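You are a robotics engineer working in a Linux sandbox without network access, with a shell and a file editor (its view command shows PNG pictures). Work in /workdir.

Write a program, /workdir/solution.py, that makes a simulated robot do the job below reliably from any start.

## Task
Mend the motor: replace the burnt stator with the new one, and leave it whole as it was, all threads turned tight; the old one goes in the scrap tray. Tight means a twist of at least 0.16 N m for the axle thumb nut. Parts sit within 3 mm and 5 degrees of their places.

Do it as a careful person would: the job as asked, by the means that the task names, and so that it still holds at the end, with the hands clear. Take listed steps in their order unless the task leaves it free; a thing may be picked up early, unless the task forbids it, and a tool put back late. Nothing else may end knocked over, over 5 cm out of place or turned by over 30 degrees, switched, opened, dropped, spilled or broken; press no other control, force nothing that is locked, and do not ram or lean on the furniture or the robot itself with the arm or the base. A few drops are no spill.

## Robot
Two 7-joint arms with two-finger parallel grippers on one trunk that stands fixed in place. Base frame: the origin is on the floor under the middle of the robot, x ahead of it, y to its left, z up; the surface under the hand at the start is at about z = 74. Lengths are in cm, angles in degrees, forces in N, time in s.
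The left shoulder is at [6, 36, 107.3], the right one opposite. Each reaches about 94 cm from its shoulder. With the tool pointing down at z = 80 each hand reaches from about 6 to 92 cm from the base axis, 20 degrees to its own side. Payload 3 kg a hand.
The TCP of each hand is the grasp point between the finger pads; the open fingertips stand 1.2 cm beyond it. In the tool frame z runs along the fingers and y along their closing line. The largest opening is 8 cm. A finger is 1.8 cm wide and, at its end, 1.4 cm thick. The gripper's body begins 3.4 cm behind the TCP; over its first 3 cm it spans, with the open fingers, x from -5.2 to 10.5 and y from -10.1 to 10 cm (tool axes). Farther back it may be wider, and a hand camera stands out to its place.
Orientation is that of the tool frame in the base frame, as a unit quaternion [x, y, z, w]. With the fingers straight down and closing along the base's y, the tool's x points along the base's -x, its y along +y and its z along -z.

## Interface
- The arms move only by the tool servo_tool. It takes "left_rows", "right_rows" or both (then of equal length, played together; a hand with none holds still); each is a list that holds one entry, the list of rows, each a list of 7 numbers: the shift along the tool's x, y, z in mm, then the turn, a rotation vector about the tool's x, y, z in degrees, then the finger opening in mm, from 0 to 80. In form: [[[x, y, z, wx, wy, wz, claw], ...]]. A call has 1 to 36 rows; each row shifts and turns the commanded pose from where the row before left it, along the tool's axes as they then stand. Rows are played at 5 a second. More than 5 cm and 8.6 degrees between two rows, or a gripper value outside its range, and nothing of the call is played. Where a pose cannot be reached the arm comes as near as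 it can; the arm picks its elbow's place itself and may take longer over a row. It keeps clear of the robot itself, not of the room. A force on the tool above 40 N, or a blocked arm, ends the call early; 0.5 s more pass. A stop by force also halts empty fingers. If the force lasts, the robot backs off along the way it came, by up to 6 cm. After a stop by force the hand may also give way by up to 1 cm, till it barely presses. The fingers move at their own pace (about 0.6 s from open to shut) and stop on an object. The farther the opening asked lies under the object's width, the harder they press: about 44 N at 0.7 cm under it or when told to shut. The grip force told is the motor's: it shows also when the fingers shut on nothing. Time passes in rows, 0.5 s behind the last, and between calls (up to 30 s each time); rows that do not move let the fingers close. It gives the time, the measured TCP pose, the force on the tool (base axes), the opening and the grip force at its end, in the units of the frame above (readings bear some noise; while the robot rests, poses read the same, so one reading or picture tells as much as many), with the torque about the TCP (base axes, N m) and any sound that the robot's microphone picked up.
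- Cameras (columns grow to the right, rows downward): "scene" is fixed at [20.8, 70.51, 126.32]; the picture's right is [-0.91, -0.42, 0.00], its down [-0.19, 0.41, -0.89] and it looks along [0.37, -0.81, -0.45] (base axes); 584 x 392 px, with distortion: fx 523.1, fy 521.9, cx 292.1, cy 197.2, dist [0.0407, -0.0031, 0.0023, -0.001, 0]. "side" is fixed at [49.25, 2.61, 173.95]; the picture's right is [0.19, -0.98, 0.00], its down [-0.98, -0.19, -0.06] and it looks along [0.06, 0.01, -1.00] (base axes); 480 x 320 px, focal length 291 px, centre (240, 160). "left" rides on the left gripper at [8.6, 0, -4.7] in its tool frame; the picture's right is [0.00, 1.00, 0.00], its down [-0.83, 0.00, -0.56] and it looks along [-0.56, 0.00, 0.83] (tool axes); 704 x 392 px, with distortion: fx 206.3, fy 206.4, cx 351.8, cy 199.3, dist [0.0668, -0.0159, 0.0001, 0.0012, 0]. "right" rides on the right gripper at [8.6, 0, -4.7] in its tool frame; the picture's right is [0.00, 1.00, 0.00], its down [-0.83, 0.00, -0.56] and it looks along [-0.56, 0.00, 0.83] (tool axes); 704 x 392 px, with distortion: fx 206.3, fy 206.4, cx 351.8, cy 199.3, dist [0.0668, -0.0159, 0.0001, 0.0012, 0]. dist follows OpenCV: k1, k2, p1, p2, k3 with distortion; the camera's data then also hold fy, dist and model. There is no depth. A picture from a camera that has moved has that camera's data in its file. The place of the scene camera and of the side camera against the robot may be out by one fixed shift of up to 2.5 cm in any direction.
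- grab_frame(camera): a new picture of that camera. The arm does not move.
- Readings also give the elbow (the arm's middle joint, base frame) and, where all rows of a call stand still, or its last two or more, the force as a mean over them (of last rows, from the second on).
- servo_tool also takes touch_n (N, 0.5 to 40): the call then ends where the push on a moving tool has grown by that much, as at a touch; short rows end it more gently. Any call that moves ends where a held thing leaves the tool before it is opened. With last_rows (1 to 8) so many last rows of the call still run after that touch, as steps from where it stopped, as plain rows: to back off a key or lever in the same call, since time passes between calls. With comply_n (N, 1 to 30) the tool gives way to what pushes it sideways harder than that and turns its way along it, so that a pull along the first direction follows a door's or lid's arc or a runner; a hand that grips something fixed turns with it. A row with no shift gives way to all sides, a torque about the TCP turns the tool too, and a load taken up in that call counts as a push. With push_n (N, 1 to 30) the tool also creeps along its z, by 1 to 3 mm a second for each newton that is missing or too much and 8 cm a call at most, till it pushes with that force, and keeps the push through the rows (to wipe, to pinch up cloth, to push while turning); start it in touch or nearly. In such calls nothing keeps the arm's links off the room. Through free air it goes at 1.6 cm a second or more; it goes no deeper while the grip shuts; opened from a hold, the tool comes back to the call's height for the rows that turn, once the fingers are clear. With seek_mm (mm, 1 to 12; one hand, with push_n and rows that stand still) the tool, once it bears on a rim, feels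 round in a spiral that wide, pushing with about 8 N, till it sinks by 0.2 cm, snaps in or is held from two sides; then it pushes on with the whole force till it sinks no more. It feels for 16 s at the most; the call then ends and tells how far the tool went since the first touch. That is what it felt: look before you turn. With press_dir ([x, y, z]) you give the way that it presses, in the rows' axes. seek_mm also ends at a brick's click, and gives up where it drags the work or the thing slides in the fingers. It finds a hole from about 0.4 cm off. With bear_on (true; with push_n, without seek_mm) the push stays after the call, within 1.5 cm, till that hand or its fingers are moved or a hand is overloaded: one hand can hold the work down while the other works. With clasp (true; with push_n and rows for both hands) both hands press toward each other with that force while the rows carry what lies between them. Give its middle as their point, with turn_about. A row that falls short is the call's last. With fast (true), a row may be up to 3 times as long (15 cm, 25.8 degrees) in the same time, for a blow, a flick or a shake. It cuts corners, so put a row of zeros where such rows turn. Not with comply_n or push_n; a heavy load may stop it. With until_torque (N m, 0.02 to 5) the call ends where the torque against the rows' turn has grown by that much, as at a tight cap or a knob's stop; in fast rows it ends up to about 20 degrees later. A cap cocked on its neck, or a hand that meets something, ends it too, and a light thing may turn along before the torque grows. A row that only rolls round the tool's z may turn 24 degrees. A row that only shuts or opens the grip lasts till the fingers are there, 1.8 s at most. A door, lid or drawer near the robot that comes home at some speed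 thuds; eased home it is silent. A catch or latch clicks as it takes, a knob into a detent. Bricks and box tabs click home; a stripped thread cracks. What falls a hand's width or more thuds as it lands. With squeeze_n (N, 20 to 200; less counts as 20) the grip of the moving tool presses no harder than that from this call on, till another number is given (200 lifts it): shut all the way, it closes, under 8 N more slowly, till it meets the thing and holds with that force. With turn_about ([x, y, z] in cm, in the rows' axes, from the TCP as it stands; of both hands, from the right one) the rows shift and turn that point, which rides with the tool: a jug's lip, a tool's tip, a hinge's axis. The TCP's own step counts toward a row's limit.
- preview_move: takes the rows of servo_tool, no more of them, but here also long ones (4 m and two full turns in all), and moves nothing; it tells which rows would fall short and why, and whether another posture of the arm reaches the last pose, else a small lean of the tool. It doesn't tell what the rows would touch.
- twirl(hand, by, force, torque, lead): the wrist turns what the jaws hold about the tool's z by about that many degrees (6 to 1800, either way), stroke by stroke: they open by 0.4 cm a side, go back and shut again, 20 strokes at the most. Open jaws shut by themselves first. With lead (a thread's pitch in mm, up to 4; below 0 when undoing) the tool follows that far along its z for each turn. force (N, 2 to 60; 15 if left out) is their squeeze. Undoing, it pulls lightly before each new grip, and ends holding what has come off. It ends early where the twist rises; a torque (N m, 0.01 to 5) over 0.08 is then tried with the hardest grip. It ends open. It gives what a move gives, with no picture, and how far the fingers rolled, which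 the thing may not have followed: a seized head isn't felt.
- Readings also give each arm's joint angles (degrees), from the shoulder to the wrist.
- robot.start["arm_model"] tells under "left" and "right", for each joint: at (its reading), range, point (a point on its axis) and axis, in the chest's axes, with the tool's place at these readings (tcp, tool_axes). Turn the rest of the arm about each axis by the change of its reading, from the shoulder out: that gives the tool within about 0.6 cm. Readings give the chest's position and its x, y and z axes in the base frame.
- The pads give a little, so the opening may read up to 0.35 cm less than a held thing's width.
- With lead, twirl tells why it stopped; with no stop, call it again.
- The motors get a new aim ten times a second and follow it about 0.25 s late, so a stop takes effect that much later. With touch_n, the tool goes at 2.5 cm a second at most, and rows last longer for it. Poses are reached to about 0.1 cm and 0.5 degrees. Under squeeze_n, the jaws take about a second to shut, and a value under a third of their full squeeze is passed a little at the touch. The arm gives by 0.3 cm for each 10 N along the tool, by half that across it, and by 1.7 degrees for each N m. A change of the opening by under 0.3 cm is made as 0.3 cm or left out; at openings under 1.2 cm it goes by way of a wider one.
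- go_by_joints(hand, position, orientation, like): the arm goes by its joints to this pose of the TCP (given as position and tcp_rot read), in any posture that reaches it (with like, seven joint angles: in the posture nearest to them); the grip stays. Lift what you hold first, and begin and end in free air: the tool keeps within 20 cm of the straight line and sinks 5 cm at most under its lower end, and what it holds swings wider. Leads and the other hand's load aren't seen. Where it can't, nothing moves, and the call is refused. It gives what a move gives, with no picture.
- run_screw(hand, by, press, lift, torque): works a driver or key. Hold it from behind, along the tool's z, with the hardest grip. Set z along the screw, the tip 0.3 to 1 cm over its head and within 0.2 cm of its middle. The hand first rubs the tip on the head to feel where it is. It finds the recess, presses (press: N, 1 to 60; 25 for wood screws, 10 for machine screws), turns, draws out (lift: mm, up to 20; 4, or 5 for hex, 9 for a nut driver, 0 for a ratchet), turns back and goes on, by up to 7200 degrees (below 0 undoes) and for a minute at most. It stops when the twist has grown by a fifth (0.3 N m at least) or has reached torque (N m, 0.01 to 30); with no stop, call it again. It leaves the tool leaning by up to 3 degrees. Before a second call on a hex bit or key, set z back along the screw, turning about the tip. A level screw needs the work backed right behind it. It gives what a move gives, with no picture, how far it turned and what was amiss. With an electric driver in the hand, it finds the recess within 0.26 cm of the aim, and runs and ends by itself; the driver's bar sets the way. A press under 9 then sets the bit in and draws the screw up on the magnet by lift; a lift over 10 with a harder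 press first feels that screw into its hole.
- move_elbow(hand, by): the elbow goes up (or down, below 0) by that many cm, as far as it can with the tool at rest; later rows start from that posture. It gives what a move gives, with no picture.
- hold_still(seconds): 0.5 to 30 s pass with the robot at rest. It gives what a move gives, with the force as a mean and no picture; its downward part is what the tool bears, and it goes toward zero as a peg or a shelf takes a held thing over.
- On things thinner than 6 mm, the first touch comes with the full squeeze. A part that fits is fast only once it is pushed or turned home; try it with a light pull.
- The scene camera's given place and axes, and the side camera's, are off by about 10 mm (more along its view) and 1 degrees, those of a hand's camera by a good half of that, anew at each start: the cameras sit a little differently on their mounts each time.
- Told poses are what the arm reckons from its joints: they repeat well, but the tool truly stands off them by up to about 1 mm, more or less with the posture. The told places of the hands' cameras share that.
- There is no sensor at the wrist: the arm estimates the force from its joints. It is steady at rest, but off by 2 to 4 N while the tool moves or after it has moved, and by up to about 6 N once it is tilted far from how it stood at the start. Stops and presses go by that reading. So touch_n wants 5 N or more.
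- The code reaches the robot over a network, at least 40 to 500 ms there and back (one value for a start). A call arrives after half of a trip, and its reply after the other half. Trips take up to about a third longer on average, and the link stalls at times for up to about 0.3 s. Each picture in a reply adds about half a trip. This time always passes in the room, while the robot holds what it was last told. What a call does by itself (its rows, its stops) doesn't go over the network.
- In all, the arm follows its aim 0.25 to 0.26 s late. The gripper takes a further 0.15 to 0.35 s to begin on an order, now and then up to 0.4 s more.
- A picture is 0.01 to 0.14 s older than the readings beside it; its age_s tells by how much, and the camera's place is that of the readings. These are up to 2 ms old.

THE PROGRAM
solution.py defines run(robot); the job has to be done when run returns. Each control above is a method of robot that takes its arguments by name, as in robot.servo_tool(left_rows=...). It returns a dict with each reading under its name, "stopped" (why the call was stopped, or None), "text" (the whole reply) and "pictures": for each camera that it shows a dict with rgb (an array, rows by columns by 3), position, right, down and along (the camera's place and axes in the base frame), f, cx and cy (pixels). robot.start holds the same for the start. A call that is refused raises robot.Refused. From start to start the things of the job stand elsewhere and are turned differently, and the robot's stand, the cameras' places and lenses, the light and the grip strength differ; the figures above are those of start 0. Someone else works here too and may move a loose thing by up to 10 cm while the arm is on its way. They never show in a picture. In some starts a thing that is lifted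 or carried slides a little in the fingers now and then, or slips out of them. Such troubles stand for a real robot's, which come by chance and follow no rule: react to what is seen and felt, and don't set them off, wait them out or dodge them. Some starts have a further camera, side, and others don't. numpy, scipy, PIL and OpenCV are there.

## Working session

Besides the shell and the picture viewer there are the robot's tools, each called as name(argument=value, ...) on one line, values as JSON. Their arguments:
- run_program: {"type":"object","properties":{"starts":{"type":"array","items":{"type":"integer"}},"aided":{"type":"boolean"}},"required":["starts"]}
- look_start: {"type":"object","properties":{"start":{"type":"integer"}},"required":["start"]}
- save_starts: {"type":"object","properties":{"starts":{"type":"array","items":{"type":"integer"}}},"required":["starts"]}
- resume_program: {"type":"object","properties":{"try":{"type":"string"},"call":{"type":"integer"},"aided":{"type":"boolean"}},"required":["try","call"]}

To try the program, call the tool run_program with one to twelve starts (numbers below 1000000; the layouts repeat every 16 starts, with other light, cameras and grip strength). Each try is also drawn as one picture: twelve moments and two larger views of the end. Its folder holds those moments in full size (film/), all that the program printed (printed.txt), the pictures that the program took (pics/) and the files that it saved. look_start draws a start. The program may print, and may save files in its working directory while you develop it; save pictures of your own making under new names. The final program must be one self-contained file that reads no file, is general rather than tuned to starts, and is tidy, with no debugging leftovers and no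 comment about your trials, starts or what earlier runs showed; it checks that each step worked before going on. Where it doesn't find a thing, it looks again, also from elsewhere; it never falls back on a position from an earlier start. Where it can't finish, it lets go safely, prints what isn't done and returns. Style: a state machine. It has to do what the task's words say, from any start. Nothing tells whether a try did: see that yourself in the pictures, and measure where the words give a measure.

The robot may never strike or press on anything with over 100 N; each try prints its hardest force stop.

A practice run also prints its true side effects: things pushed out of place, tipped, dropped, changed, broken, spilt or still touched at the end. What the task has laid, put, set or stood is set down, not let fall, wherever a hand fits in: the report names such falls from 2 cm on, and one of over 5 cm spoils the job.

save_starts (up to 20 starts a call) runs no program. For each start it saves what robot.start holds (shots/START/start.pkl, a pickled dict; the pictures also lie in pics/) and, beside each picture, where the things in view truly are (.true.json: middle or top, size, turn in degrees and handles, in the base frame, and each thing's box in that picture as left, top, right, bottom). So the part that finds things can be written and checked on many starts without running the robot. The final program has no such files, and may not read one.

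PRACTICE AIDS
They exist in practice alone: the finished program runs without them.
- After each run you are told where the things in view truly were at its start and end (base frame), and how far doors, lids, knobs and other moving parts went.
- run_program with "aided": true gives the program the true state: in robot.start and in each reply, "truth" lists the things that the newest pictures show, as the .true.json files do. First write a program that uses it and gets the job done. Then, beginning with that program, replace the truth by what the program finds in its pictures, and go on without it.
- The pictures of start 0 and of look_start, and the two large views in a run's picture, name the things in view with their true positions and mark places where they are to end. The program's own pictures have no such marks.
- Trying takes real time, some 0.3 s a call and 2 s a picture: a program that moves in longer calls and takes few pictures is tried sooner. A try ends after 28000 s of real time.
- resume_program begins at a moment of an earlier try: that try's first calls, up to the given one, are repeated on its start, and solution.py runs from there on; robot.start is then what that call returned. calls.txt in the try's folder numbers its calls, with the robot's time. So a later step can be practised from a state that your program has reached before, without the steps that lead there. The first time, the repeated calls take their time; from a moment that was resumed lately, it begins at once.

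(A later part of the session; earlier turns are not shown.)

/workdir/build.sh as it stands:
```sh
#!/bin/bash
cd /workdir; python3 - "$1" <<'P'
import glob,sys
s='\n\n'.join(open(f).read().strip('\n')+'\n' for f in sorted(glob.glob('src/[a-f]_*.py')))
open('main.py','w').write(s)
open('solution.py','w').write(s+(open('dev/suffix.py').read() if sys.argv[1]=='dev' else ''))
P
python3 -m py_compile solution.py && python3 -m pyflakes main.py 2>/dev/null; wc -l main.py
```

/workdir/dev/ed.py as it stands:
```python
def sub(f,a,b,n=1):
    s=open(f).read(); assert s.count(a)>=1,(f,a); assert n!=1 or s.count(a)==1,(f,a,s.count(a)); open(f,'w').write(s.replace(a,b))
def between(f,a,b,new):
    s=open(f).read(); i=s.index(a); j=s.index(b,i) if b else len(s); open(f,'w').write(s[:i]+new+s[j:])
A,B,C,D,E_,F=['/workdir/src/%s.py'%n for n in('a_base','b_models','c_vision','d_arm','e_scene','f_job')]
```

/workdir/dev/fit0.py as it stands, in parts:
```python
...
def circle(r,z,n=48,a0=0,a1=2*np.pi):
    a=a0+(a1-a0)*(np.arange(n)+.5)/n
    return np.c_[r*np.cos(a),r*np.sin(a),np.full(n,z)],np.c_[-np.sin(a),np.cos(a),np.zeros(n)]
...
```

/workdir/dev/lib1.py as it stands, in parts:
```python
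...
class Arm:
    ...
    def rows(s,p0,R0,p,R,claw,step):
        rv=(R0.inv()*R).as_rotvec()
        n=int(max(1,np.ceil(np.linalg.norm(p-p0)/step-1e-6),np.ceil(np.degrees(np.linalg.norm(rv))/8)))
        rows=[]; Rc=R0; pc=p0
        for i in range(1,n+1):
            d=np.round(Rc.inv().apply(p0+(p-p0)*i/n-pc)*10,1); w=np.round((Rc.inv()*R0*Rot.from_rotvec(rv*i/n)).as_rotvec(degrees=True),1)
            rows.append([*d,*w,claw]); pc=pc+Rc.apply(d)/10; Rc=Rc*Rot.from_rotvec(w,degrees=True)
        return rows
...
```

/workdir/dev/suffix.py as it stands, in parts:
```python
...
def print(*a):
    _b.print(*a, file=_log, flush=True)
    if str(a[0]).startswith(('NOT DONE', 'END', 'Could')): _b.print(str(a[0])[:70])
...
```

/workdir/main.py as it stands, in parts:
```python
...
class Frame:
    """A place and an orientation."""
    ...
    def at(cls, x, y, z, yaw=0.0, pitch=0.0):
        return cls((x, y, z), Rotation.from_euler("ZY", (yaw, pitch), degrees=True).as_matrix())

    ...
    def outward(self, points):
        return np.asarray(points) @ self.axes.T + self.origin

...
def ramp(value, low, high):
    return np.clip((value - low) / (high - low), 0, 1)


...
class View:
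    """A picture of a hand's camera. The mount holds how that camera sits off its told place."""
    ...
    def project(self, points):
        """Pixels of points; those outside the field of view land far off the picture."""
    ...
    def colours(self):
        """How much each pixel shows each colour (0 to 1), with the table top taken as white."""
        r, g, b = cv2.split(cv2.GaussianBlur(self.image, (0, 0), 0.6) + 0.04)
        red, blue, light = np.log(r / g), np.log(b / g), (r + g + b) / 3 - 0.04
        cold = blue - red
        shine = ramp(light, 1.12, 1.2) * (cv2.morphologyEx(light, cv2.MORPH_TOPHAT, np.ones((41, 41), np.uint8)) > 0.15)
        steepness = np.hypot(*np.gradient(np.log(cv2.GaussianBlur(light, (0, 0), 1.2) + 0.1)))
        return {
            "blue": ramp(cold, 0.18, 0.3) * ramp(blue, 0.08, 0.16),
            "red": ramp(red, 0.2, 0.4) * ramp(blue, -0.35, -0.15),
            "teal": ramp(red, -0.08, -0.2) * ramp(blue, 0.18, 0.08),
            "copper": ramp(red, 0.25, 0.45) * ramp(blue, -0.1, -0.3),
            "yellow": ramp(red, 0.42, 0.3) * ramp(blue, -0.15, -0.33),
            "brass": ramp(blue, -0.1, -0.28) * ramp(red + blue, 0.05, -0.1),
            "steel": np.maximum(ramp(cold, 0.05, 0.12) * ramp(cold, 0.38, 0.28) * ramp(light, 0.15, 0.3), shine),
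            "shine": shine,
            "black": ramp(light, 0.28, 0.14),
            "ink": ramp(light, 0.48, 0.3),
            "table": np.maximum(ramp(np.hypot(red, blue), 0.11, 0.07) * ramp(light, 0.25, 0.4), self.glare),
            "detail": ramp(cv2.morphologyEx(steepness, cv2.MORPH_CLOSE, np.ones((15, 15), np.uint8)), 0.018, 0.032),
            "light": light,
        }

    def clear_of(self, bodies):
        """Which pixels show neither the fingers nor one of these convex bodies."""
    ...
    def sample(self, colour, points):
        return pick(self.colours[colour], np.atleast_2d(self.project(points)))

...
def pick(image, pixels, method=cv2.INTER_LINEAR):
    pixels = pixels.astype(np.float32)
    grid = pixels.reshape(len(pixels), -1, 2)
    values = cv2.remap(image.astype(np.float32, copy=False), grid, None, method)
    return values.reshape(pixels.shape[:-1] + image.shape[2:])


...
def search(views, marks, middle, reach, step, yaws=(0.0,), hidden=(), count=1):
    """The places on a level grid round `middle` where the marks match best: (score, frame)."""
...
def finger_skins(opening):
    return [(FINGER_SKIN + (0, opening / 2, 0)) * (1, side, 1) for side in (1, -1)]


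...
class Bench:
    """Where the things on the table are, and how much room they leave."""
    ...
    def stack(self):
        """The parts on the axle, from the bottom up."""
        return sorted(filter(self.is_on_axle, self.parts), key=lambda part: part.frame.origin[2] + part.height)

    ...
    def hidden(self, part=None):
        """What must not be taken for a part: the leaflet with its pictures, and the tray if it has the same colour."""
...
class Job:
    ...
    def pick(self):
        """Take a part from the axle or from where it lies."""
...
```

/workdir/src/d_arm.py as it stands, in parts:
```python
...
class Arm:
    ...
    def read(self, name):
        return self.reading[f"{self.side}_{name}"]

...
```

run_program(starts=[203,204,205,206,207,208,209,210,211,212,213,216], aided=true)

```text
start 203: the program ran to its end; ended at 677 s after 319 calls; force stops 0; side effects: none; picture: runs/048_start203/film.png
truly, at the start (base frame, cm): new stator middle [69.6, -23.2, 74.7], turned -4.0 degrees; brass collar middle [75.5, -6.0, 81.5], turned -90.0 degrees; motor bell middle [75.5, -6.0, 79.9], turned -90.0 degrees; axle thumb nut middle [75.5, -6.0, 82.6], turned -90.0 degrees; burnt stator middle [75.5, -6.0, 79.5], turned -90.0 degrees; scrap tray top [77.0, 18.0, 74.4], turned -90.0 degrees
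truly, at the end (base frame, cm): new stator middle [75.5, -6.0, 79.5], turned -91.0 degrees; brass collar middle [75.5, -6.0, 81.5], turned -90.0 degrees; motor bell middle [75.5, -6.0, 79.9], turned -89.0 degrees; axle thumb nut middle [75.5, -6.0, 82.6], turned -81.0 degrees; burnt stator middle [76.8, 18.0, 75.1], turned -120.0 degrees; scrap tray top [77.0, 18.0, 74.4], turned -90.0 degrees
END calls 319 t 677 cpu 32

start 204: the program ran to its end; ended at 631 s after 355 calls; force stops 0; side effects: none; picture: runs/048_start204/film.png
truly, at the start (base frame, cm): new stator middle [62.4, -28.9, 74.7], turned -126.0 degrees; brass collar middle [80.5, -11.0, 81.5], turned -90.0 degrees; motor bell middle [80.5, -11.0, 79.9], turned -90.0 degrees; axle thumb nut middle [80.5, -11.0, 82.6], turned -90.0 degrees; burnt stator middle [80.5, -11.0, 79.5], turned -90.0 degrees; scrap tray top [82.0, 13.0, 74.4], turned -90.0 degrees; scrap tray middle [82.0, 13.0, 75.5], turned -90.0 degrees
truly, at the end (base frame, cm): new stator middle [80.5, -11.0, 79.5], turned -90.0 degrees; brass collar middle [80.5, -11.0, 81.5], turned -90.0 degrees; motor bell middle [80.5, -11.0, 79.9], turned -91.0 degrees; axle thumb nut middle [80.5, -11.0, 82.6], turned -84.0 degrees; burnt stator middle [80.5, 12.9, 75.1], turned -90.0 degrees; scrap tray top [82.0, 13.0, 74.4], turned -90.0 degrees
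END calls 355 t 631 cpu 42

start 205: the program ran to its end; ended at 604 s after 347 calls; force stops 0; side effects: none; picture: runs/048_start205/film.png
truly, at the start (base frame, cm): new stator middle [81.1, -25.2, 74.7], turned -98.0 degrees; brass collar middle [75.5, -6.0, 81.5], turned -90.0 degrees; motor bell middle [75.5, -6.0, 79.9], turned -90.0 degrees; axle thumb nut middle [75.5, -6.0, 82.6], turned -90.0 degrees; burnt stator middle [75.5, -6.0, 79.5], turned -90.0 degrees; scrap tray top [77.0, 18.0, 74.4], turned -90.0 degrees; scrap tray middle [77.0, 18.0, 75.5], turned -90.0 degrees
truly, at the end (base frame, cm): new stator middle [75.5, -6.0, 79.5], turned -90.0 degrees; brass collar middle [75.5, -6.0, 81.5], turned -91.0 degrees; motor bell middle [75.5, -6.0, 79.9], turned -91.0 degrees; axle thumb nut middle [75.5, -6.0, 82.6], turned -80.0 degrees; burnt stator middle [77.0, 17.8, 75.1], turned -59.0 degrees; scrap tray top [77.0, 18.0, 74.4], turned -90.0 degrees
END calls 347 t 604 cpu 35

start 206: the program ran to its end; ended at 742 s after 361 calls; force stops 0; side effects: none; picture: runs/048_start206/film.png
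truly, at the start (base frame, cm): new stator middle [68.3, -17.2, 74.7], turned 171.0 degrees; brass collar middle [75.5, -11.0, 81.5], turned -90.0 degrees; motor bell middle [75.5, -11.0, 79.9], turned -90.0 degrees; axle thumb nut middle [75.5, -11.0, 82.6], turned -90.0 degrees; burnt stator middle [75.5, -11.0, 79.5], turned -90.0 degrees; scrap tray top [77.0, 13.0, 74.4], turned -90.0 degrees; scrap tray middle [77.0, 13.0, 75.5], turned -90.0 degrees
truly, at the end (base frame, cm): new stator middle [75.5, -11.0, 79.5], turned -89.0 degrees; brass collar middle [75.5, -11.0, 81.5], turned -89.0 degrees; motor bell middle [75.5, -11.0, 79.9], turned -89.0 degrees; axle thumb nut middle [75.5, -11.0, 82.6], turned -82.0 degrees; burnt stator middle [77.0, 12.8, 75.1], turned -120.0 degrees; scrap tray top [77.0, 13.0, 74.4], turned -90.0 degrees
END calls 361 t 742 cpu 35

start 207: the program ran to its end; ended at 610 s after 307 calls; force stops 0; side effects: none; picture: runs/048_start207/film.png
truly, at the start (base frame, cm): new stator middle [70.4, -36.4, 74.7], turned 102.0 degrees; brass collar middle [75.5, -11.0, 81.5], turned -90.0 degrees; motor bell middle [75.5, -11.0, 79.9], turned -90.0 degrees; axle thumb nut middle [75.5, -11.0, 82.6], turned -90.0 degrees; burnt stator middle [75.5, -11.0, 79.5], turned -90.0 degrees; scrap tray top [77.0, 13.0, 74.4], turned -90.0 degrees; scrap tray middle [77.0, 13.0, 75.5], turned -90.0 degrees
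truly, at the end (base frame, cm): new stator middle [75.5, -11.0, 79.5], turned -90.0 degrees; brass collar middle [75.5, -11.0, 81.5], turned -90.0 degrees; motor bell middle [75.5, -11.0, 79.9], turned -89.0 degrees; axle thumb nut middle [75.5, -11.0, 82.6], turned -82.0 degrees; burnt stator middle [77.0, 12.9, 75.1], turned -90.0 degrees; scrap tray top [77.0, 13.0, 74.4], turned -90.0 degrees
END calls 307 t 610 cpu 34

start 208: the program ran to its end; ended at 552 s after 292 calls; force stops 0; side effects: none; picture: runs/048_start208/film.png
truly, at the start (base frame, cm): new stator middle [47.9, -11.1, 74.7], turned 106.0 degrees; brass collar middle [65.5, -1.0, 81.5], turned -90.0 degrees; motor bell middle [65.5, -1.0, 79.9], turned -90.0 degrees; axle thumb nut middle [65.5, -1.0, 82.6], turned -90.0 degrees; burnt stator middle [65.5, -1.0, 79.5], turned -90.0 degrees; scrap tray top [67.0, 23.0, 74.4], turned -90.0 degrees; scrap tray middle [67.0, 23.0, 75.5], turned -90.0 degrees
truly, at the end (base frame, cm): new stator middle [65.5, -1.0, 79.5], turned -89.0 degrees; brass collar middle [65.5, -1.0, 81.5], turned -90.0 degrees; motor bell middle [65.5, -1.0, 79.9], turned -89.0 degrees; axle thumb nut middle [65.5, -1.0, 82.6], turned -78.0 degrees; burnt stator middle [67.0, 22.8, 75.1], turned -60.0 degrees; scrap tray top [67.0, 23.0, 74.4], turned -90.0 degrees
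END calls 292 t 552 cpu 23

start 209: the program ran to its end; ended at 667 s after 321 calls; force stops 0; side effects: none; picture: runs/048_start209/film.png
truly, at the start (base frame, cm): new stator middle [56.7, -10.9, 74.7], turned -9.0 degrees; brass collar middle [70.5, -6.0, 81.5], turned -90.0 degrees; motor bell middle [70.5, -6.0, 79.9], turned -90.0 degrees; axle thumb nut middle [70.5, -6.0, 82.6], turned -90.0 degrees; burnt stator middle [70.5, -6.0, 79.5], turned -90.0 degrees; scrap tray top [72.0, 18.0, 74.4], turned -90.0 degrees; scrap tray middle [72.0, 18.0, 75.5], turned -90.0 degrees
truly, at the end (base frame, cm): new stator middle [70.5, -6.0, 79.5], turned -91.0 degrees; brass collar middle [70.5, -6.0, 81.5], turned -90.0 degrees; motor bell middle [70.5, -6.0, 79.9], turned -91.0 degrees; axle thumb nut middle [70.5, -6.0, 82.6], turned -81.0 degrees; burnt stator middle [71.9, 17.9, 75.1], turned -120.0 degrees; scrap tray top [72.0, 18.0, 74.4], turned -90.0 degrees
END calls 321 t 667 cpu 23

start 210: the program ran to its end; ended at 684 s after 324 calls; force stops 0; side effects: none; picture: runs/048_start210/film.png
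truly, at the start (base frame, cm): new stator middle [61.5, -16.5, 74.7], turned 129.0 degrees; brass collar middle [70.5, -16.0, 81.5], turned -90.0 degrees; motor bell middle [70.5, -16.0, 79.9], turned -90.0 degrees; axle thumb nut middle [70.5, -16.0, 82.6], turned -90.0 degrees; burnt stator middle [70.5, -16.0, 79.5], turned -90.0 degrees; scrap tray top [72.0, 8.0, 74.4], turned -90.0 degrees; scrap tray middle [72.0, 8.0, 75.5], turned -90.0 degrees
truly, at the end (base frame, cm): new stator middle [70.5, -16.0, 79.5], turned -91.0 degrees; brass collar middle [70.5, -16.0, 81.5], turned -90.0 degrees; motor bell middle [70.5, -16.0, 79.9], turned -89.0 degrees; axle thumb nut middle [70.5, -16.0, 82.6], turned -106.0 degrees; burnt stator middle [70.6, 8.0, 75.1], turned -90.0 degrees; scrap tray top [72.0, 8.0, 74.4], turned -90.0 degrees
END calls 324 t 684 cpu 35

start 211: the program ran to its end; ended at 601 s after 317 calls; force stops 0; side effects: none; picture: runs/048_start211/film.png
truly, at the start (base frame, cm): new stator middle [70.8, -28.1, 74.7], turned 105.0 degrees; brass collar middle [65.5, -11.0, 81.5], turned -90.0 degrees; motor bell middle [65.5, -11.0, 79.9], turned -90.0 degrees; axle thumb nut middle [65.5, -11.0, 82.6], turned -90.0 degrees; burnt stator middle [65.5, -11.0, 79.5], turned -90.0 degrees; scrap tray top [67.0, 13.0, 74.4], turned -90.0 degrees; scrap tray middle [67.0, 13.0, 75.5], turned -90.0 degrees; leaflet middle [93.0, -19.6, 87.3], turned -99.0 degrees
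truly, at the end (base frame, cm): new stator middle [65.5, -11.0, 79.5], turned -91.0 degrees; brass collar middle [65.5, -11.0, 81.5], turned -91.0 degrees; motor bell middle [65.5, -11.0, 79.9], turned -91.0 degrees; axle thumb nut middle [65.5, -11.0, 82.6], turned -82.0 degrees; burnt stator middle [66.9, 12.9, 75.1], turned -60.0 degrees; scrap tray top [67.0, 13.0, 74.4], turned -90.0 degrees
END calls 317 t 600 cpu 35

start 212: the program ran to its end; ended at 642 s after 305 calls; force stops 0; side effects: none; picture: runs/048_start212/film.png
truly, at the start (base frame, cm): new stator middle [62.0, 1.8, 74.7], turned 91.0 degrees; brass collar middle [65.5, -11.0, 81.5], turned -90.0 degrees; motor bell middle [65.5, -11.0, 79.9], turned -90.0 degrees; axle thumb nut middle [65.5, -11.0, 82.6], turned -90.0 degrees; burnt stator middle [65.5, -11.0, 79.5], turned -90.0 degrees; scrap tray top [67.0, 13.0, 74.4], turned -90.0 degrees; leaflet middle [84.2, -21.7, 87.3], turned -88.0 degrees; scrap tray middle [67.0, 13.0, 75.5], turned -90.0 degrees
truly, at the end (base frame, cm): new stator middle [65.5, -11.0, 79.5], turned -92.0 degrees; brass collar middle [65.5, -11.0, 81.5], turned -90.0 degrees; motor bell middle [65.5, -11.0, 79.9], turned -89.0 degrees; axle thumb nut middle [65.5, -11.0, 82.6], turned 99.0 degrees; burnt stator middle [66.9, 12.9, 75.1], turned -60.0 degrees; scrap tray top [67.0, 13.0, 74.4], turned -90.0 degrees
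END calls 305 t 642 cpu 25

start 213: the program ran to its end; ended at 573 s after 304 calls; force stops 0; side effects: none; picture: runs/048_start213/film.png
truly, at the start (base frame, cm): new stator middle [55.6, -14.8, 74.7], turned 10.0 degrees; brass collar middle [70.5, -1.0, 81.5], turned -90.0 degrees; motor bell middle [70.5, -1.0, 79.9], turned -90.0 degrees; axle thumb nut middle [70.5, -1.0, 82.6], turned -90.0 degrees; burnt stator middle [70.5, -1.0, 79.5], turned -90.0 degrees; scrap tray top [72.0, 23.0, 74.4], turned -90.0 degrees; scrap tray middle [72.0, 23.0, 75.5], turned -90.0 degrees
truly, at the end (base frame, cm): new stator middle [70.5, -1.0, 79.5], turned -90.0 degrees; brass collar middle [70.5, -1.0, 81.5], turned -91.0 degrees; motor bell middle [70.5, -1.0, 79.9], turned -91.0 degrees; axle thumb nut middle [70.5, -1.0, 82.6], turned -79.0 degrees; burnt stator middle [72.0, 22.8, 75.1], turned -121.0 degrees; scrap tray top [72.0, 23.0, 74.4], turned -90.0 degrees
END calls 304 t 573 cpu 22

start 216: the program ran to its end; ended at 807 s after 396 calls; force stops 0; side effects: lm stator on the floor; picture: runs/048_start216/film.png
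truly, at the start (base frame, cm): new stator middle [83.8, -2.7, 74.7], turned -94.0 degrees; brass collar middle [75.5, -1.0, 81.5], turned -90.0 degrees; motor bell middle [75.5, -1.0, 79.9], turned -90.0 degrees; axle thumb nut middle [75.5, -1.0, 82.6], turned -90.0 degrees; burnt stator middle [75.5, -1.0, 79.5], turned -90.0 degrees; scrap tray top [77.0, 23.0, 74.4], turned -90.0 degrees; scrap tray middle [77.0, 23.0, 75.5], turned -90.0 degrees
truly, at the end (base frame, cm): new stator middle [61.8, -9.2, 0.7], turned 119.0 degrees; brass collar middle [59.5, -11.0, 74.4], turned -112.0 degrees; motor bell middle [59.5, 11.0, 75.1], turned -105.0 degrees; axle thumb nut middle [61.6, -1.0, 74.6], turned -158.0 degrees; burnt stator middle [77.0, 23.0, 75.1], turned -120.0 degrees; scrap tray top [77.0, 23.0, 74.4], turned -90.0 degrees
NOT DONE:
END calls 396 t 807 cpu 53
```

```bash
cd /workdir; cut -c1-220 runs/048_start216/log.txt | grep -v "step M" | sed -n '28,90p'; for d in runs/048_*; do echo "$d: $(grep -E 'press 30|snap' $d/log.txt | sed -e 's/  */ /g' | cut -c1-60 | tr '\n' '|')"; done
```

```text
   grasp [75.58 -0.98 80.21 -0.04  0.  ] 6.6 left
[129 t255] scrap burnt stator
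   tray v132 True [77.12 23.06 74.01] y0.0 t0 T [([77.0, 23.0], -90.0)]
   release F [1.4, 2.7, -0.8] aim-tool 0.00 tips 0.56 scrap burnt stator stopped
   tray v141 True [77.03 23.02 74.01] y-0.0 t0 T [([77.0, 23.0], -90.0)]
   spot v141 burnt stator [77.07 23.05 74.41] y-30.3 t0 T ([77.0, 23.0], 74.4, -120.0, 0)
[141 t275] pick new stator
   grasp [ 83.84  -2.69  76.3  206.85  18.  ] 6.6 right
   spot v155 new stator [83.8  -2.82 74.01] y177.0 t0 T ([83.8, -2.7], 74.0, -94.0, 0)
[160 t318] park new stator
   parking [43.58 -8.98 76.31  0.   17.89] 6.6
   release F [-0.3, -0.9, -1.0] aim-tool 0.00 tips 0.80 park new stator stopped
      [167]  ['heard: thud']
      [168]  ['heard: thud']
   spot v169 new stator None T ([61.8, -9.2], 0.0, 119.0, 180)
[169 t336] find new stator
   spot v179 new stator None T ([61.8, -9.2], 0.0, 119.0, 180)
   identify v179 new stator at [ 38.5  -14.98  76.51] -> None T ([61.8, -9.2], 0.0, 119.0, 180)
   spot v184 new stator None T ([61.8, -9.2], 0.0, 119.0, 180)
   identify v184 new stator at [43.9   7.52 74.91] -> None T ([61.8, -9.2], 0.0, 119.0, 180)
   spot v206 new stator None T ([61.8, -9.2], 0.0, 119.0, 180)
   identify v206 new stator at [ 88.78 -12.78  76.51] -> None T ([61.8, -9.2], 0.0, 119.0, 180)
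   elbow left -10 [ 15.99  22.28 135.2 ] -> [15.99, 22.28, 135.2]
   elbow left 13 [ 15.19  49.1  135.69] -> [15.19, 49.1, 135.69]
   spot v243 new stator None T ([61.8, -9.2], 0.0, 119.0, 180)
   identify v243 new stator at [45.08 37.52 76.51] -> None T ([61.8, -9.2], 0.0, 119.0, 180)
   elbow left 21 [ 13.5   57.11 131.1 ] -> [16.32, 41.12, 137.91]
   elbow left -12 [ 23.59  23.81 131.9 ] -> [23.59, 23.81, 131.9]
   elbow right 13 [ -9.01 -23.29 133.42] -> [-9.01, -23.29, 133.42]
   elbow left -22 [ -5.81  14.1  128.52] -> [-9.7, 26.41, 134.3]
   elbow right 18 [ -7.48 -18.19 131.09] -> [-9.69, -27.5, 134.6]
   spot v280 new stator None T ([61.8, -9.2], 0.0, 119.0, 180)
   identify v280 new stator at [ 43.08 -15.68  75.31] -> None T ([61.8, -9.2], 0.0, 119.0, 180)
The new stator is not to be found.
[280 t566] find new stator
   elbow right -11 [ 22.79 -39.71 135.02] -> [22.79, -39.71, 135.02]
   spot v290 new stator None T ([61.8, -9.2], 0.0, 119.0, 180)
   identify v290 new stator at [ 38.5  -14.38  76.11] -> None T ([61.8, -9.2], 0.0, 119.0, 180)
   elbow right -12 [ 21.11 -40.18 135.9 ] -> [21.11, -40.18, 135.9]
   elbow right -13 [ 21.93 -44.3  134.6 ] -> [21.93, -44.3, 134.6]
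   spot v295 new stator None T ([61.8, -9.2], 0.0, 119.0, 180)
   identify v295 new stator at [ 43.6  -22.48  74.51] -> None T ([61.8, -9.2], 0.0, 119.0, 180)
   elbow right -16 [ 31.08 -37.6  128.19] -> [25.6, -29.62, 132.61]
   elbow right -9 [ 21.22 -41.51 135.71] -> [21.22, -41.51, 135.71]
   elbow right -16 [ 22.79 -48.3  132.49] -> [20.11, -37.18, 136.72]
   spot v339 new stator None T ([61.8, -9.2], 0.0, 119.0, 180)
   identify v339 new stator at [ 44.18 -25.68  74.51] -> None T ([61.8, -9.2], 0.0, 119.0, 180)
   spot v344 new stator None T ([61.8, -9.2], 0.0, 119.0, 180)
   identify v344 new stator at [ 45.08 -22.98  76.51] -> None T ([61.8, -9.2], 0.0, 119.0, 180)
   spot v349 new stator None T ([61.8, -9.2], 0.0, 119.0, 180)
   identify v349 new stator at [ 39.98 -13.68  74.51] -> None T ([61.8, -9.2], 0.0, 119.0, 180)
   elbow left 10 [ -9.5   46.3  134.09] -> [-9.5, 46.3, 134.09]
   elbow left -14 [ 15.09  19.01 133.7 ] -> [15.09, 19.01, 133.7]
   elbow left 18 [ -7.48  53.99 130.99] -> [-10.3, 37.79, 135.51]
   spot v392 new stator None T ([61.8, -9.2], 0.0, 119.0, 180)
   identify v392 new stator at [ 43.68 -15.98  74.51] -> None T ([61.8, -9.2], 0.0, 119.0, 180)
The new stator is not to be found.
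[392 t795] recover new stator
NOT DONE: new stator not fitted, bell not fitted, collar not fitted, thumb nut not fitted, nut not tight
END calls 396 t 807 cpu 53
runs/048_start203:  [227] ['heard: snap']| press 30 [-14.0, -6.8, 26.4] [75.38 -5.99 80.33] under 4.70|
runs/048_start204:  [241] ['heard: snap']| press 30 [-7.5, -3.1, 24.6] [ 80.49 -11.03 80.25] under 4.5|
runs/048_start205:  [226] ['heard: snap']| press 30 [-17.0, -6.7, 26.2] [75.51 -6.06 80.42] under 4.70|
runs/048_start206:  [227] ['heard: snap']| press 30 [-8.9, -3.4, 21.3] [ 75.4 -11.03 80.35] under 4.62|
runs/048_start207:  [217] ['heard: snap']| press 30 [-17.0, -6.3, 24.3] [ 75.45 -11.01 80.31] under 4.|
runs/048_start208:  [199] ['heard: snap']| press 30 [-9.7, -6.8, 21.2] [65.5 -1.04 80.4 ] under 4.71 [|
runs/048_start209:  [205] ['heard: snap']| press 30 [-11.4, -6.2, 26.9] [70.54 -5.97 80.51] under 4.71|
runs/048_start210:  [224] ['heard: snap']| press 30 [-12.0, -5.1, 25.4] [ 70.52 -16.06 80.54] under 4.|
runs/048_start211:  [220] ['heard: snap']| press 30 [-13.1, -5.8, 24.7] [ 65.45 -10.9 80.33] under 4.6|
runs/048_start212:  [193] ['heard: snap']| press 30 [-10.5, -1.3, 22.3] [ 65.57 -11.01 80.29] under 4.|
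runs/048_start213:  [210] ['heard: snap']| press 30 [-16.1, -7.8, 26.6] [70.46 -1.05 80.36] under 4.69|
runs/048_start216: 
```

View /workdir/runs/048_start216/film.png

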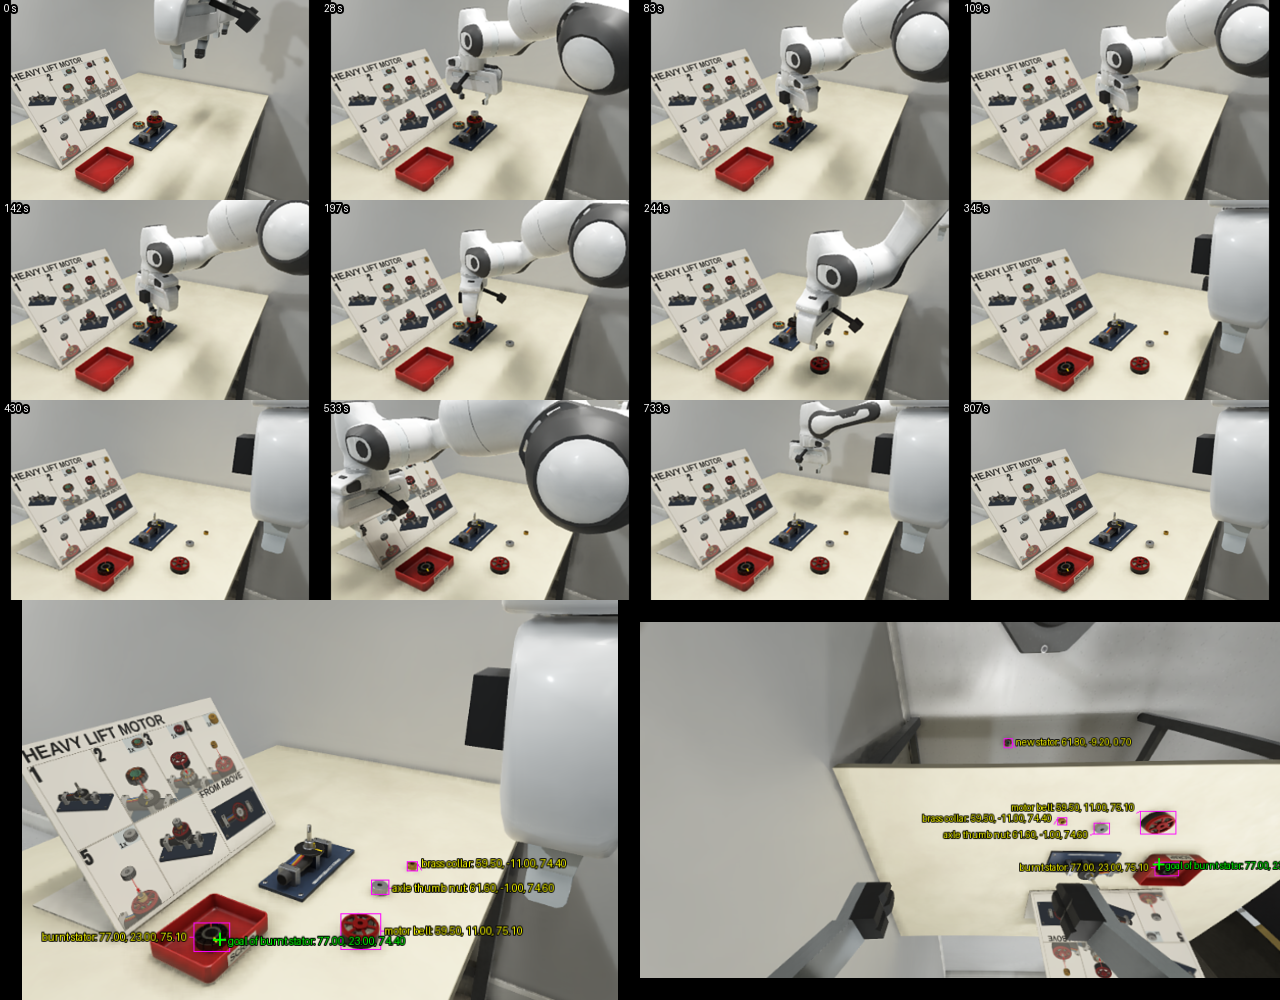

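```bash
cd /workdir; ls dev; cat > dev/q1.py <<'E'
import sys, pickle, glob, numpy as np, cv2
sys.path.insert(0,'/workdir')
from main import *
def load(f):
    d=pickle.load(open(f,'rb'))
    tool=Frame(d['p'],Rotation.from_quat(d['q']).as_matrix())
    return d,View(d['pic'],d['mount'],[tool.outward(p) for p in finger_skins(d['gap'])])
if __name__=='__main__':
    run=sys.argv[1]; rows=[]
    for f in sorted(glob.glob(run+'/v*.pkl'))[:2]:
        d,v=load(f); im=d['pic']['rgb'][:,:,::-1].copy()
        m=cv2.cvtColor((v.colours['table']*255).astype(np.uint8),cv2.COLOR_GRAY2BGR)
        for x in (35,40,45,50):
            for p in v.project(np.array([[x,y,74.] for y in range(-40,41,5)])):
                for i in (im,m): cv2.circle(i,tuple(int(a) for a in p),1,(0,0,255),-1)
        rows.append(np.hstack([im,m]))
    cv2.imwrite('tmp/q1.png',np.vstack(rows))
E
python3 dev/q1.py runs/048_start216; grep -h "parking" runs/0[34]*/log.txt | sed -e 's/.*parking \[ *//' | awk '{print int($1)}' | sort -n | uniq -c | head -12
```

```text
L.py
c1.py
c2.py
c3.py
cam0.py
dims.py
e1.py
e2.py
e3.py
e4.py
e5.py
e6.py
e7.py
e8.py
ed.py
fit0.py
g1.py
g2.py
g3.py
g4.py
k1.py
k2.py
k3.py
k4.py
k5.py
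k6.py
k7.py
k8.py
k9.py
lg.sh
lib0.py
lib1.py
m1.py
m2.py
m3.py
m4.py
m5.py
m6.py
m7.py
m8.py
m9.py
n1.py
n2.py
n3.py
n4.py
n5.py
n6.py
n7.py
n8.py
n9.py
o1.py
o2.py
o3.py
p1.py
p2.py
p3.py
p4.py
p5.py
p6.py
p7.py
p8.py
p9.py
q1.py
q2.py
suffix.py
t1.py
t2.py
t3.py
t4.py
t5.py
t6.py
t7.py
t8.py
t9.py
toss.py
toss2.py
toss3.py
toss4.py
unused.py
v1.py
x_seek.py
x_seek2.py
x_snap.py
x_tight.py
      1 37
      1 38
      1 39
      1 41
      2 43
      2 45
      2 46
      8 48
     32 49
     10 50
     26 51
      1 52
```

View /workdir/tmp/q1.png

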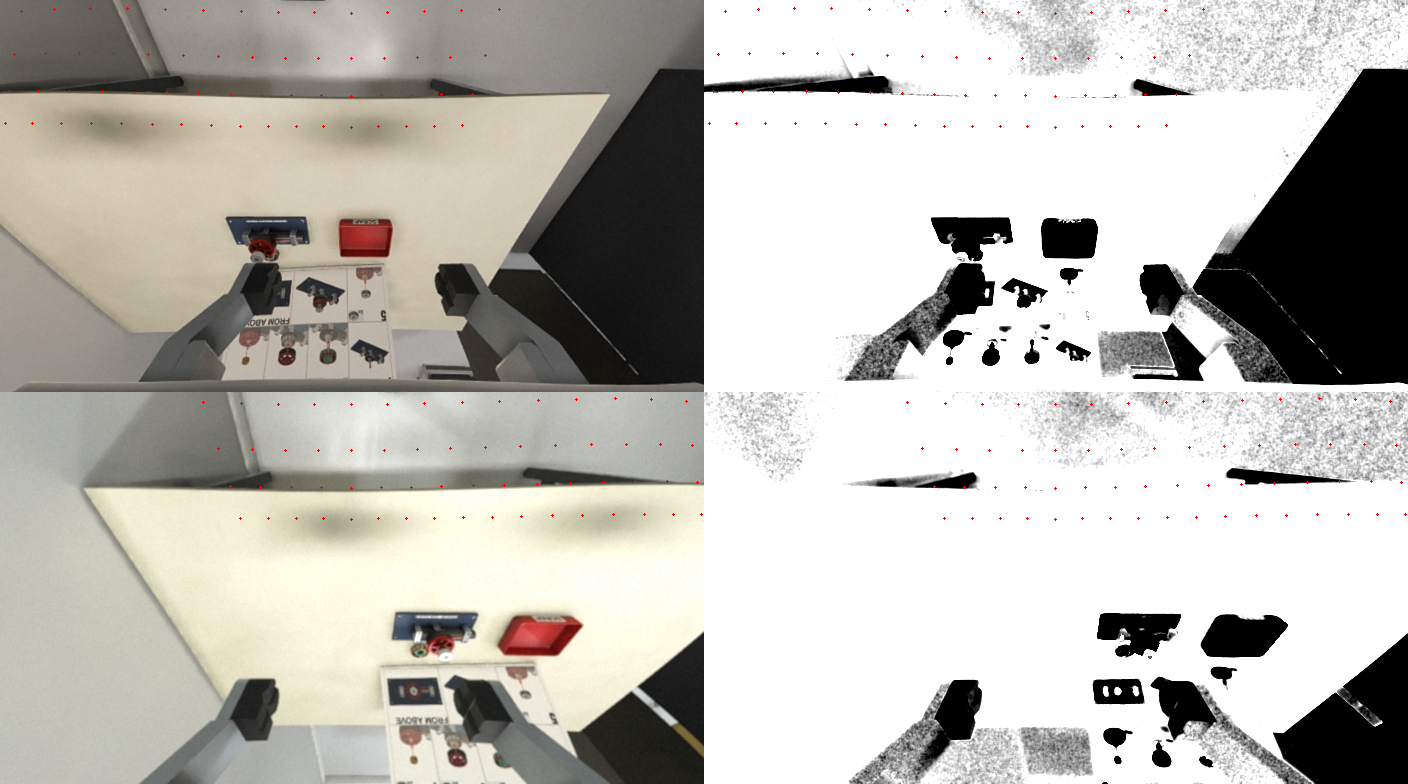

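```bash
cd /workdir; cat > dev/q2.py <<'E'
import sys, re; sys.path.insert(0,'/workdir/dev')
from q1 import *
from multiprocessing import Pool
def rim(views, stand, table, bearing, half, hidden):
    out=[]
    steps=np.arange(6,62,0.25); along=np.arange(-half,half+0.1,1.0)
    grid=np.stack(np.meshgrid(steps,along,[0.0],indexing='ij'),-1)[:,:,0]
    best=np.zeros(len(steps)); bt=np.zeros(len(steps))
    for turn in range(-12,13,1):
        fr=Frame.at(*stand[:2],table,bearing+turn)
        e=0;s=0
        for v in views:
            px=v.project(fr.outward(grid))
            clear=v._clear
            seen=pick(clear,px)>0.99
            e=e+(pick(v._steep,px)>0.03)*seen; s=s+seen
        share=e.sum(1)/np.maximum(s.sum(1),half)
        bt[share>best]=turn; best=np.maximum(best,share)
    return steps,best,bt
def one(run):
    fs=sorted(glob.glob(run+'/v*.pkl'))
    if len(fs)<8: return None
    try:
        ds=[load(f) for f in fs[:2]]; d=pickle.load(open(fs[7],'rb'))
    except Exception as e: return None
    if d['stand'] is None or 'leaflet' not in d: return None
    views=[v for _,v in ds]
    b=Bench(); b.leaflet=d['leaflet'] and Frame.at(*d['leaflet'][0],d['leaflet'][1])
    for v in views:
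        if v.mount is not None and ds[0][0]['side']: pass
        v._steep=np.hypot(*np.gradient(np.log(cv2.GaussianBlur(v.colours['light'],(0,0),1.2)+0.1))); v._clear=v.clear_of(b.hidden())
    st=d['stand'][0]; n=int(re.search(r'start(\d+)',run).group(1)); txt=''
    for bearing,half in ((180,30),(90,15),(-90,15)):
        steps,best,bt=rim(views,st,st[2],bearing,half,None)
        k=np.argmax(best>0.7) if (best>0.7).any() else None
        if k is None: txt+=' | none max %.2f'%best.max(); continue
        j=k+np.argmax(best[k:k+6]); pos=st[:2]+steps[j]*np.array([np.cos(np.radians(bearing)),np.sin(np.radians(bearing))])
        txt+=' | d %.1f at %.1f t%d s%.2f before %.2f'%(steps[j],pos[0 if bearing==180 else 1],bt[j],best[j],best[:max(1,k-16)].max())
    return n%16,run[5:],'%.0f %.0f'%tuple(st[:2]),txt
if __name__=='__main__':
    with Pool(4) as p: rs=sorted(filter(None,p.map(one,sorted(glob.glob('runs/0[234]*')))))
    pickle.dump(rs,open('tmp/q2.pkl','wb'))
    print(len(rs)); last=None
    for r in rs:
        if r[0]!=last or 'none' in r[3].split('|')[1]: print(*r)
        last=r[0]
E
nproc; time python3 dev/q2.py; grep -h "release F" runs/04*/log.txt | grep -E "park|scrap" | awk '{print $NF}' | sort | uniq -c
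```

```text
2
141
0 022_start16 66 -1  | none max 0.34 | d 61.8 at 60.7 t0 s1.00 before 0.65 | none max 0.39
0 023_start16 66 -1  | none max 0.35 | d 61.5 at 60.4 t1 s1.00 before 0.63 | none max 0.37
0 028_start112 66 -1  | none max 0.39 | none max 0.64 | d 61.0 at -62.0 t-1 s0.84 before 0.40
0 033_start144 66 -1  | none max 0.42 | none max 0.61 | d 61.5 at -62.4 t-1 s0.84 before 0.40
0 034_start0 66 -1  | none max 0.39 | none max 0.68 | none max 0.44
0 035_start0 66 -1  | none max 0.39 | none max 0.68 | none max 0.44
0 036_start160 65 -1  | none max 0.44 | d 61.5 at 60.5 t1 s1.00 before 0.61 | none max 0.42
0 037_start160 65 -1  | none max 0.44 | d 61.5 at 60.5 t0 s1.00 before 0.61 | none max 0.44
0 038_start176 65 -1  | none max 0.48 | d 61.8 at 60.7 t1 s0.82 before 0.61 | none max 0.44
0 040_start192 66 -1  | none max 0.42 | none max 0.60 | none max 0.42
0 048_start208 65 -1  | none max 0.38 | none max 0.62 | none max 0.42
1 022_start17 71 -6  | d 29.5 at 41.1 t0 s0.74 before 0.25 | none max 0.60 | d 61.8 at -67.7 t-1 s0.86 before 0.65
1 022_start33 71 -6  | none max 0.43 | d 61.5 at 55.5 t-1 s0.96 before 0.58 | d 6.0 at -12.0 t-2 s0.72 before 0.72
1 028_start113 70 -6  | none max 0.58 | none max 0.57 | none max 0.67
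1 033_start145 71 -6  | none max 0.68 | none max 0.59 | none max 0.67
1 035_start1 71 -6  | none max 0.57 | none max 0.69 | none max 0.63
1 036_start1 71 -6  | none max 0.65 | d 61.8 at 55.7 t1 s0.82 before 0.60 | none max 0.59
1 036_start161 70 -6  | none max 0.54 | none max 0.59 | none max 0.67
1 038_start177 70 -6  | none max 0.43 | none max 0.65 | d 6.0 at -11.9 t-8 s0.73 before 0.73
1 040_start177 70 -6  | none max 0.42 | none max 0.65 | d 6.0 at -12.0 t-7 s0.71 before 0.71
1 048_start209 71 -6  | none max 0.43 | none max 0.67 | d 6.0 at -12.0 t-2 s0.74 before 0.74
2 022_start34 70 -16  | none max 0.46 | none max 0.65 | d 61.8 at -77.8 t0 s0.90 before 0.44
2 023_start34 70 -16  | none max 0.47 | none max 0.65 | d 61.8 at -77.8 t0 s0.87 before 0.44
2 036_start162 70 -16  | none max 0.45 | none max 0.62 | none max 0.50
2 037_start162 70 -16  | none max 0.45 | none max 0.62 | none max 0.50
2 038_start162 70 -16  | none max 0.45 | none max 0.62 | none max 0.50
2 038_start178 70 -16  | none max 0.44 | none max 0.51 | none max 0.47
2 048_start210 70 -16  | none max 0.48 | none max 0.52 | d 60.8 at -76.8 t0 s1.00 before 0.45
3 022_start19 65 -11  | none max 0.60 | none max 0.55 | none max 0.40
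3 022_start35 66 -11  | none max 0.61 | d 61.8 at 50.7 t0 s1.00 before 0.48 | d 60.8 at -71.8 t0 s1.00 before 0.37
3 023_start19 65 -11  | none max 0.60 | none max 0.53 | none max 0.40
3 024_start19 65 -11  | none max 0.59 | none max 0.55 | none max 0.40
3 028_start115 66 -11  | none max 0.43 | none max 0.57 | d 60.0 at -71.0 t0 s1.00 before 0.40
3 033_start147 65 -11  | none max 0.41 | none max 0.48 | d 61.8 at -72.8 t1 s0.74 before 0.44
3 034_start3 66 -11  | none max 0.34 | none max 0.48 | none max 0.44
3 035_start3 66 -11  | none max 0.34 | none max 0.48 | none max 0.44
3 036_start163 65 -11  | none max 0.41 | none max 0.48 | none max 0.45
3 038_start179 65 -11  | none max 0.49 | none max 0.55 | none max 0.44
3 048_start211 65 -11  | none max 0.49 | none max 0.58 | none max 0.42
4 022_start36 65 -11  | none max 0.41 | none max 0.59 | d 60.0 at -71.0 t-1 s1.00 before 0.52
4 023_start36 65 -11  | none max 0.48 | none max 0.59 | d 60.0 at -71.0 t-1 s1.00 before 0.54
4 024_start36 65 -11  | none max 0.49 | none max 0.59 | d 60.0 at -71.0 t-1 s1.00 before 0.52
4 035_start4 65 -11  | none max 0.54 | none max 0.61 | none max 0.54
4 037_start164 65 -11  | none max 0.43 | none max 0.62 | d 60.8 at -71.8 t0 s1.00 before 0.52
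4 038_start180 65 -11  | none max 0.43 | none max 0.61 | none max 0.52
4 048_start212 66 -11  | none max 0.44 | d 61.5 at 50.5 t-1 s1.00 before 0.59 | none max 0.52
5 022_start21 70 -1  | none max 0.48 | none max 0.52 | none max 0.50
5 024_start21 70 -1  | none max 0.52 | none max 0.52 | none max 0.49
5 025_start101 71 -1  | none max 0.43 | none max 0.58 | none max 0.57
5 033_start149 71 -1  | none max 0.46 | none max 0.56 | none max 0.55
5 035_start5 70 -1  | none max 0.50 | none max 0.55 | d 61.8 at -62.7 t-1 s0.74 before 0.55
5 037_start165 71 -1  | none max 0.57 | none max 0.53 | none max 0.52
5 038_start181 70 -1  | none max 0.49 | none max 0.55 | none max 0.52
5 048_start213 70 -1  | none max 0.50 | d 61.8 at 60.8 t0 s1.00 before 0.57 | none max 0.57
6 024_start6 75 -6  | d 30.0 at 45.5 t0 s1.00 before 0.33 | none max 0.54 | d 61.5 at -67.5 t0 s0.98 before 0.51
6 025_start102 75 -6  | none max 0.67 | none max 0.53 | none max 0.49
6 033_start150 75 -6  | none max 0.61 | none max 0.56 | none max 0.50
7 022_start23 75 -1  | none max 0.60 | none max 0.62 | d 9.5 at -10.5 t12 s0.71 before 0.54
7 023_start23 75 -1  | none max 0.61 | none max 0.60 | d 9.5 at -10.5 t12 s0.71 before 0.54
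7 025_start103 76 -1  | none max 0.70 | none max 0.61 | d 9.2 at -10.3 t11 s0.71 before 0.47
7 037_start167 76 -1  | none max 0.58 | none max 0.62 | none max 0.69
8 024_start8 76 -1  | d 30.8 at 44.8 t0 s0.86 before 0.38 | d 28.5 at 27.4 t-11 s0.71 before 0.58 | none max 0.60
9 022_start41 51 -11  | none max 0.25 | none max 0.44 | none max 0.47
9 025_start105 50 -11  | none max 0.23 | none max 0.46 | d 61.8 at -72.7 t0 s0.88 before 0.47
9 028_start121 50 -11  | none max 0.34 | none max 0.42 | d 61.5 at -72.5 t1 s1.00 before 0.45
9 033_start121 50 -11  | none max 0.30 | none max 0.42 | d 61.5 at -72.6 t1 s1.00 before 0.47
9 033_start137 50 -11  | none max 0.29 | none max 0.46 | d 61.2 at -72.3 t-1 s1.00 before 0.45
9 034_start9 50 -11  | none max 0.51 | none max 0.48 | none max 0.45
9 035_start9 50 -11  | none max 0.51 | none max 0.50 | none max 0.45
9 037_start169 51 -11  | none max 0.27 | none max 0.42 | d 61.8 at -72.8 t0 s1.00 before 0.48
9 038_start185 50 -11  | none max 0.29 | none max 0.44 | d 61.5 at -72.5 t-1 s1.00 before 0.44
9 040_start201 51 -11  | none max 0.28 | none max 0.45 | none max 0.44
10 024_start10 75 4  | d 30.8 at 44.7 t0 s0.89 before 0.32 | d 6.2 at 10.2 t-4 s1.00 before 0.96 | d 6.0 at -2.1 t2 s0.85 before 0.85
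10 028_start122 76 4  | none max 0.61 | d 7.2 at 11.1 t9 s0.98 before 0.93 | d 6.0 at -2.1 t-1 s0.94 before 0.94
10 034_start26 76 4  | none max 0.56 | d 6.0 at 10.0 t-11 s1.00 before 1.00 | d 6.0 at -2.0 t3 s0.84 before 0.84
10 035_start26 76 4  | none max 0.56 | d 6.2 at 10.3 t-8 s1.00 before 0.98 | d 6.0 at -2.0 t3 s0.84 before 0.84
10 038_start186 75 4  | none max 0.68 | d 6.0 at 10.0 t-7 s1.00 before 1.00 | d 6.0 at -2.0 t0 s0.75 before 0.75
11 025_start107 76 -6  | none max 0.65 | none max 0.56 | none max 0.54
11 036_start155 75 -6  | none max 0.62 | none max 0.57 | none max 0.51
12 024_start12 81 -11  | d 29.8 at 50.8 t0 s1.00 before 0.26 | none max 0.62 | none max 0.52
12 033_start140 81 -11  | none max 0.66 | none max 0.62 | none max 0.61
13 025_start109 76 -6  | d 30.8 at 44.8 t0 s0.91 before 0.48 | d 61.8 at 55.7 t0 s1.00 before 0.57 | none max 0.54
14 022_start30 75 -11  | d 30.5 at 45.0 t1 s0.78 before 0.48 | d 61.8 at 50.7 t1 s0.98 before 0.53 | none max 0.65
14 036_start158 75 -11  | none max 0.60 | d 61.8 at 50.8 t-3 s0.80 before 0.54 | none max 0.66
15 022_start31 76 -11  | d 30.5 at 45.0 t0 s1.00 before 0.34 | none max 0.60 | none max 0.50
    117 stopped
real	0m52.116s
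user	1m4.617s
sys	0m2.860s
```

```bash
cd /workdir; python3 - <<'P'
exec(open('dev/ed.py').read())
sub(C, '''            "detail": ramp(''', '''            "edge": ramp(steepness, 0.012, 0.024),
            "detail": ramp(''')
P
./build.sh dev; cat > dev/q2.py <<'E'
import sys, re; sys.path.insert(0,'/workdir/dev')
from q1 import *
from multiprocessing import Pool
def one(run):
    fs=sorted(glob.glob(run+'/v*.pkl'))
    if len(fs)<8: return None
    try:
        ds=[load(f) for f in fs[:2]]; d=pickle.load(open(fs[7],'rb'))
    except Exception as e: return None
    if d['stand'] is None or 'leaflet' not in d: return None
    st=d['stand'][0]; n=int(re.search(r'start(\d+)',run).group(1)); out=[]
    xs=np.arange(-10,-45,-0.25)
    grid=np.stack(np.meshgrid(xs,np.arange(-40,41.),[0.0],indexing='ij'),-1)[:,:,0]
    for dd,v in ds:
        if dd['side']==d['side']: v.mount=d['mount']
        best=np.max([v.sample('edge',Frame.at(*st,yaw).outward(grid)).mean(1) for yaw in np.arange(-15,15.1,0.5)],axis=0)
        near=xs>-27.5
        out+= [best[near].max(), best[~near].max(), xs[~near][best[~near].argmax()]]
    return n%16,run[5:],st[0],*out
if __name__=='__main__':
    with Pool(2) as p: rs=sorted(filter(None,p.map(one,sorted(glob.glob('runs/0[234]*')))))
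    for l in range(16):
        a=np.array([r[2:] for r in rs if r[0]==l])
        print(l,len(a),'x %.0f'%a[0,0],'false max %.2f'%a[:,[1,4]].max(),'true(best view) min %.2f'%a[:,[2,5]].max(1).min(),'true(worse) min %.2f'%a[:,[2,5]].min(),'at %.1f..%.1f'%(a[:,[3,6]].min(),a[:,[3,6]].max()))
E
time python3 dev/q2.py
```

```text
1687 main.py
0 11 x 66 false max 0.31 true(best view) min 0.68 true(worse) min 0.49 at -31.5..-29.5
1 10 x 71 false max 0.36 true(best view) min 0.72 true(worse) min 0.69 at -31.2..-29.5
2 10 x 70 false max 0.29 true(best view) min 0.71 true(worse) min 0.66 at -31.8..-29.8
3 11 x 65 false max 0.22 true(best view) min 0.48 true(worse) min 0.13 at -30.5..-29.8
4 8 x 65 false max 0.27 true(best view) min 0.68 true(worse) min 0.59 at -31.0..-29.5
5 8 x 70 false max 0.32 true(best view) min 0.76 true(worse) min 0.60 at -31.2..-30.0
6 7 x 75 false max 0.22 true(best view) min 0.99 true(worse) min 0.87 at -31.8..-30.2
7 6 x 75 false max 0.27 true(best view) min 0.95 true(worse) min 0.94 at -31.0..-29.5
8 11 x 76 false max 0.24 true(best view) min 0.95 true(worse) min 0.94 at -31.0..-30.0
9 10 x 51 false max 0.20 true(best view) min 0.00 true(worse) min 0.00 at -27.5..-27.5
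10 14 x 75 false max 0.30 true(best view) min 0.99 true(worse) min 0.89 at -30.8..-29.5
11 5 x 76 false max 0.21 true(best view) min 1.00 true(worse) min 0.88 at -31.0..-30.2
12 11 x 81 false max 0.28 true(best view) min 1.00 true(worse) min 0.86 at -31.2..-29.5
13 5 x 76 false max 0.22 true(best view) min 1.00 true(worse) min 0.88 at -31.0..-29.5
14 7 x 75 false max 0.26 true(best view) min 1.00 true(worse) min 0.80 at -31.8..-30.2
15 7 x 76 false max 0.23 true(best view) min 1.00 true(worse) min 0.81 at -30.8..-29.5
real	0m44.342s
user	0m47.953s
sys	0m3.221s
```

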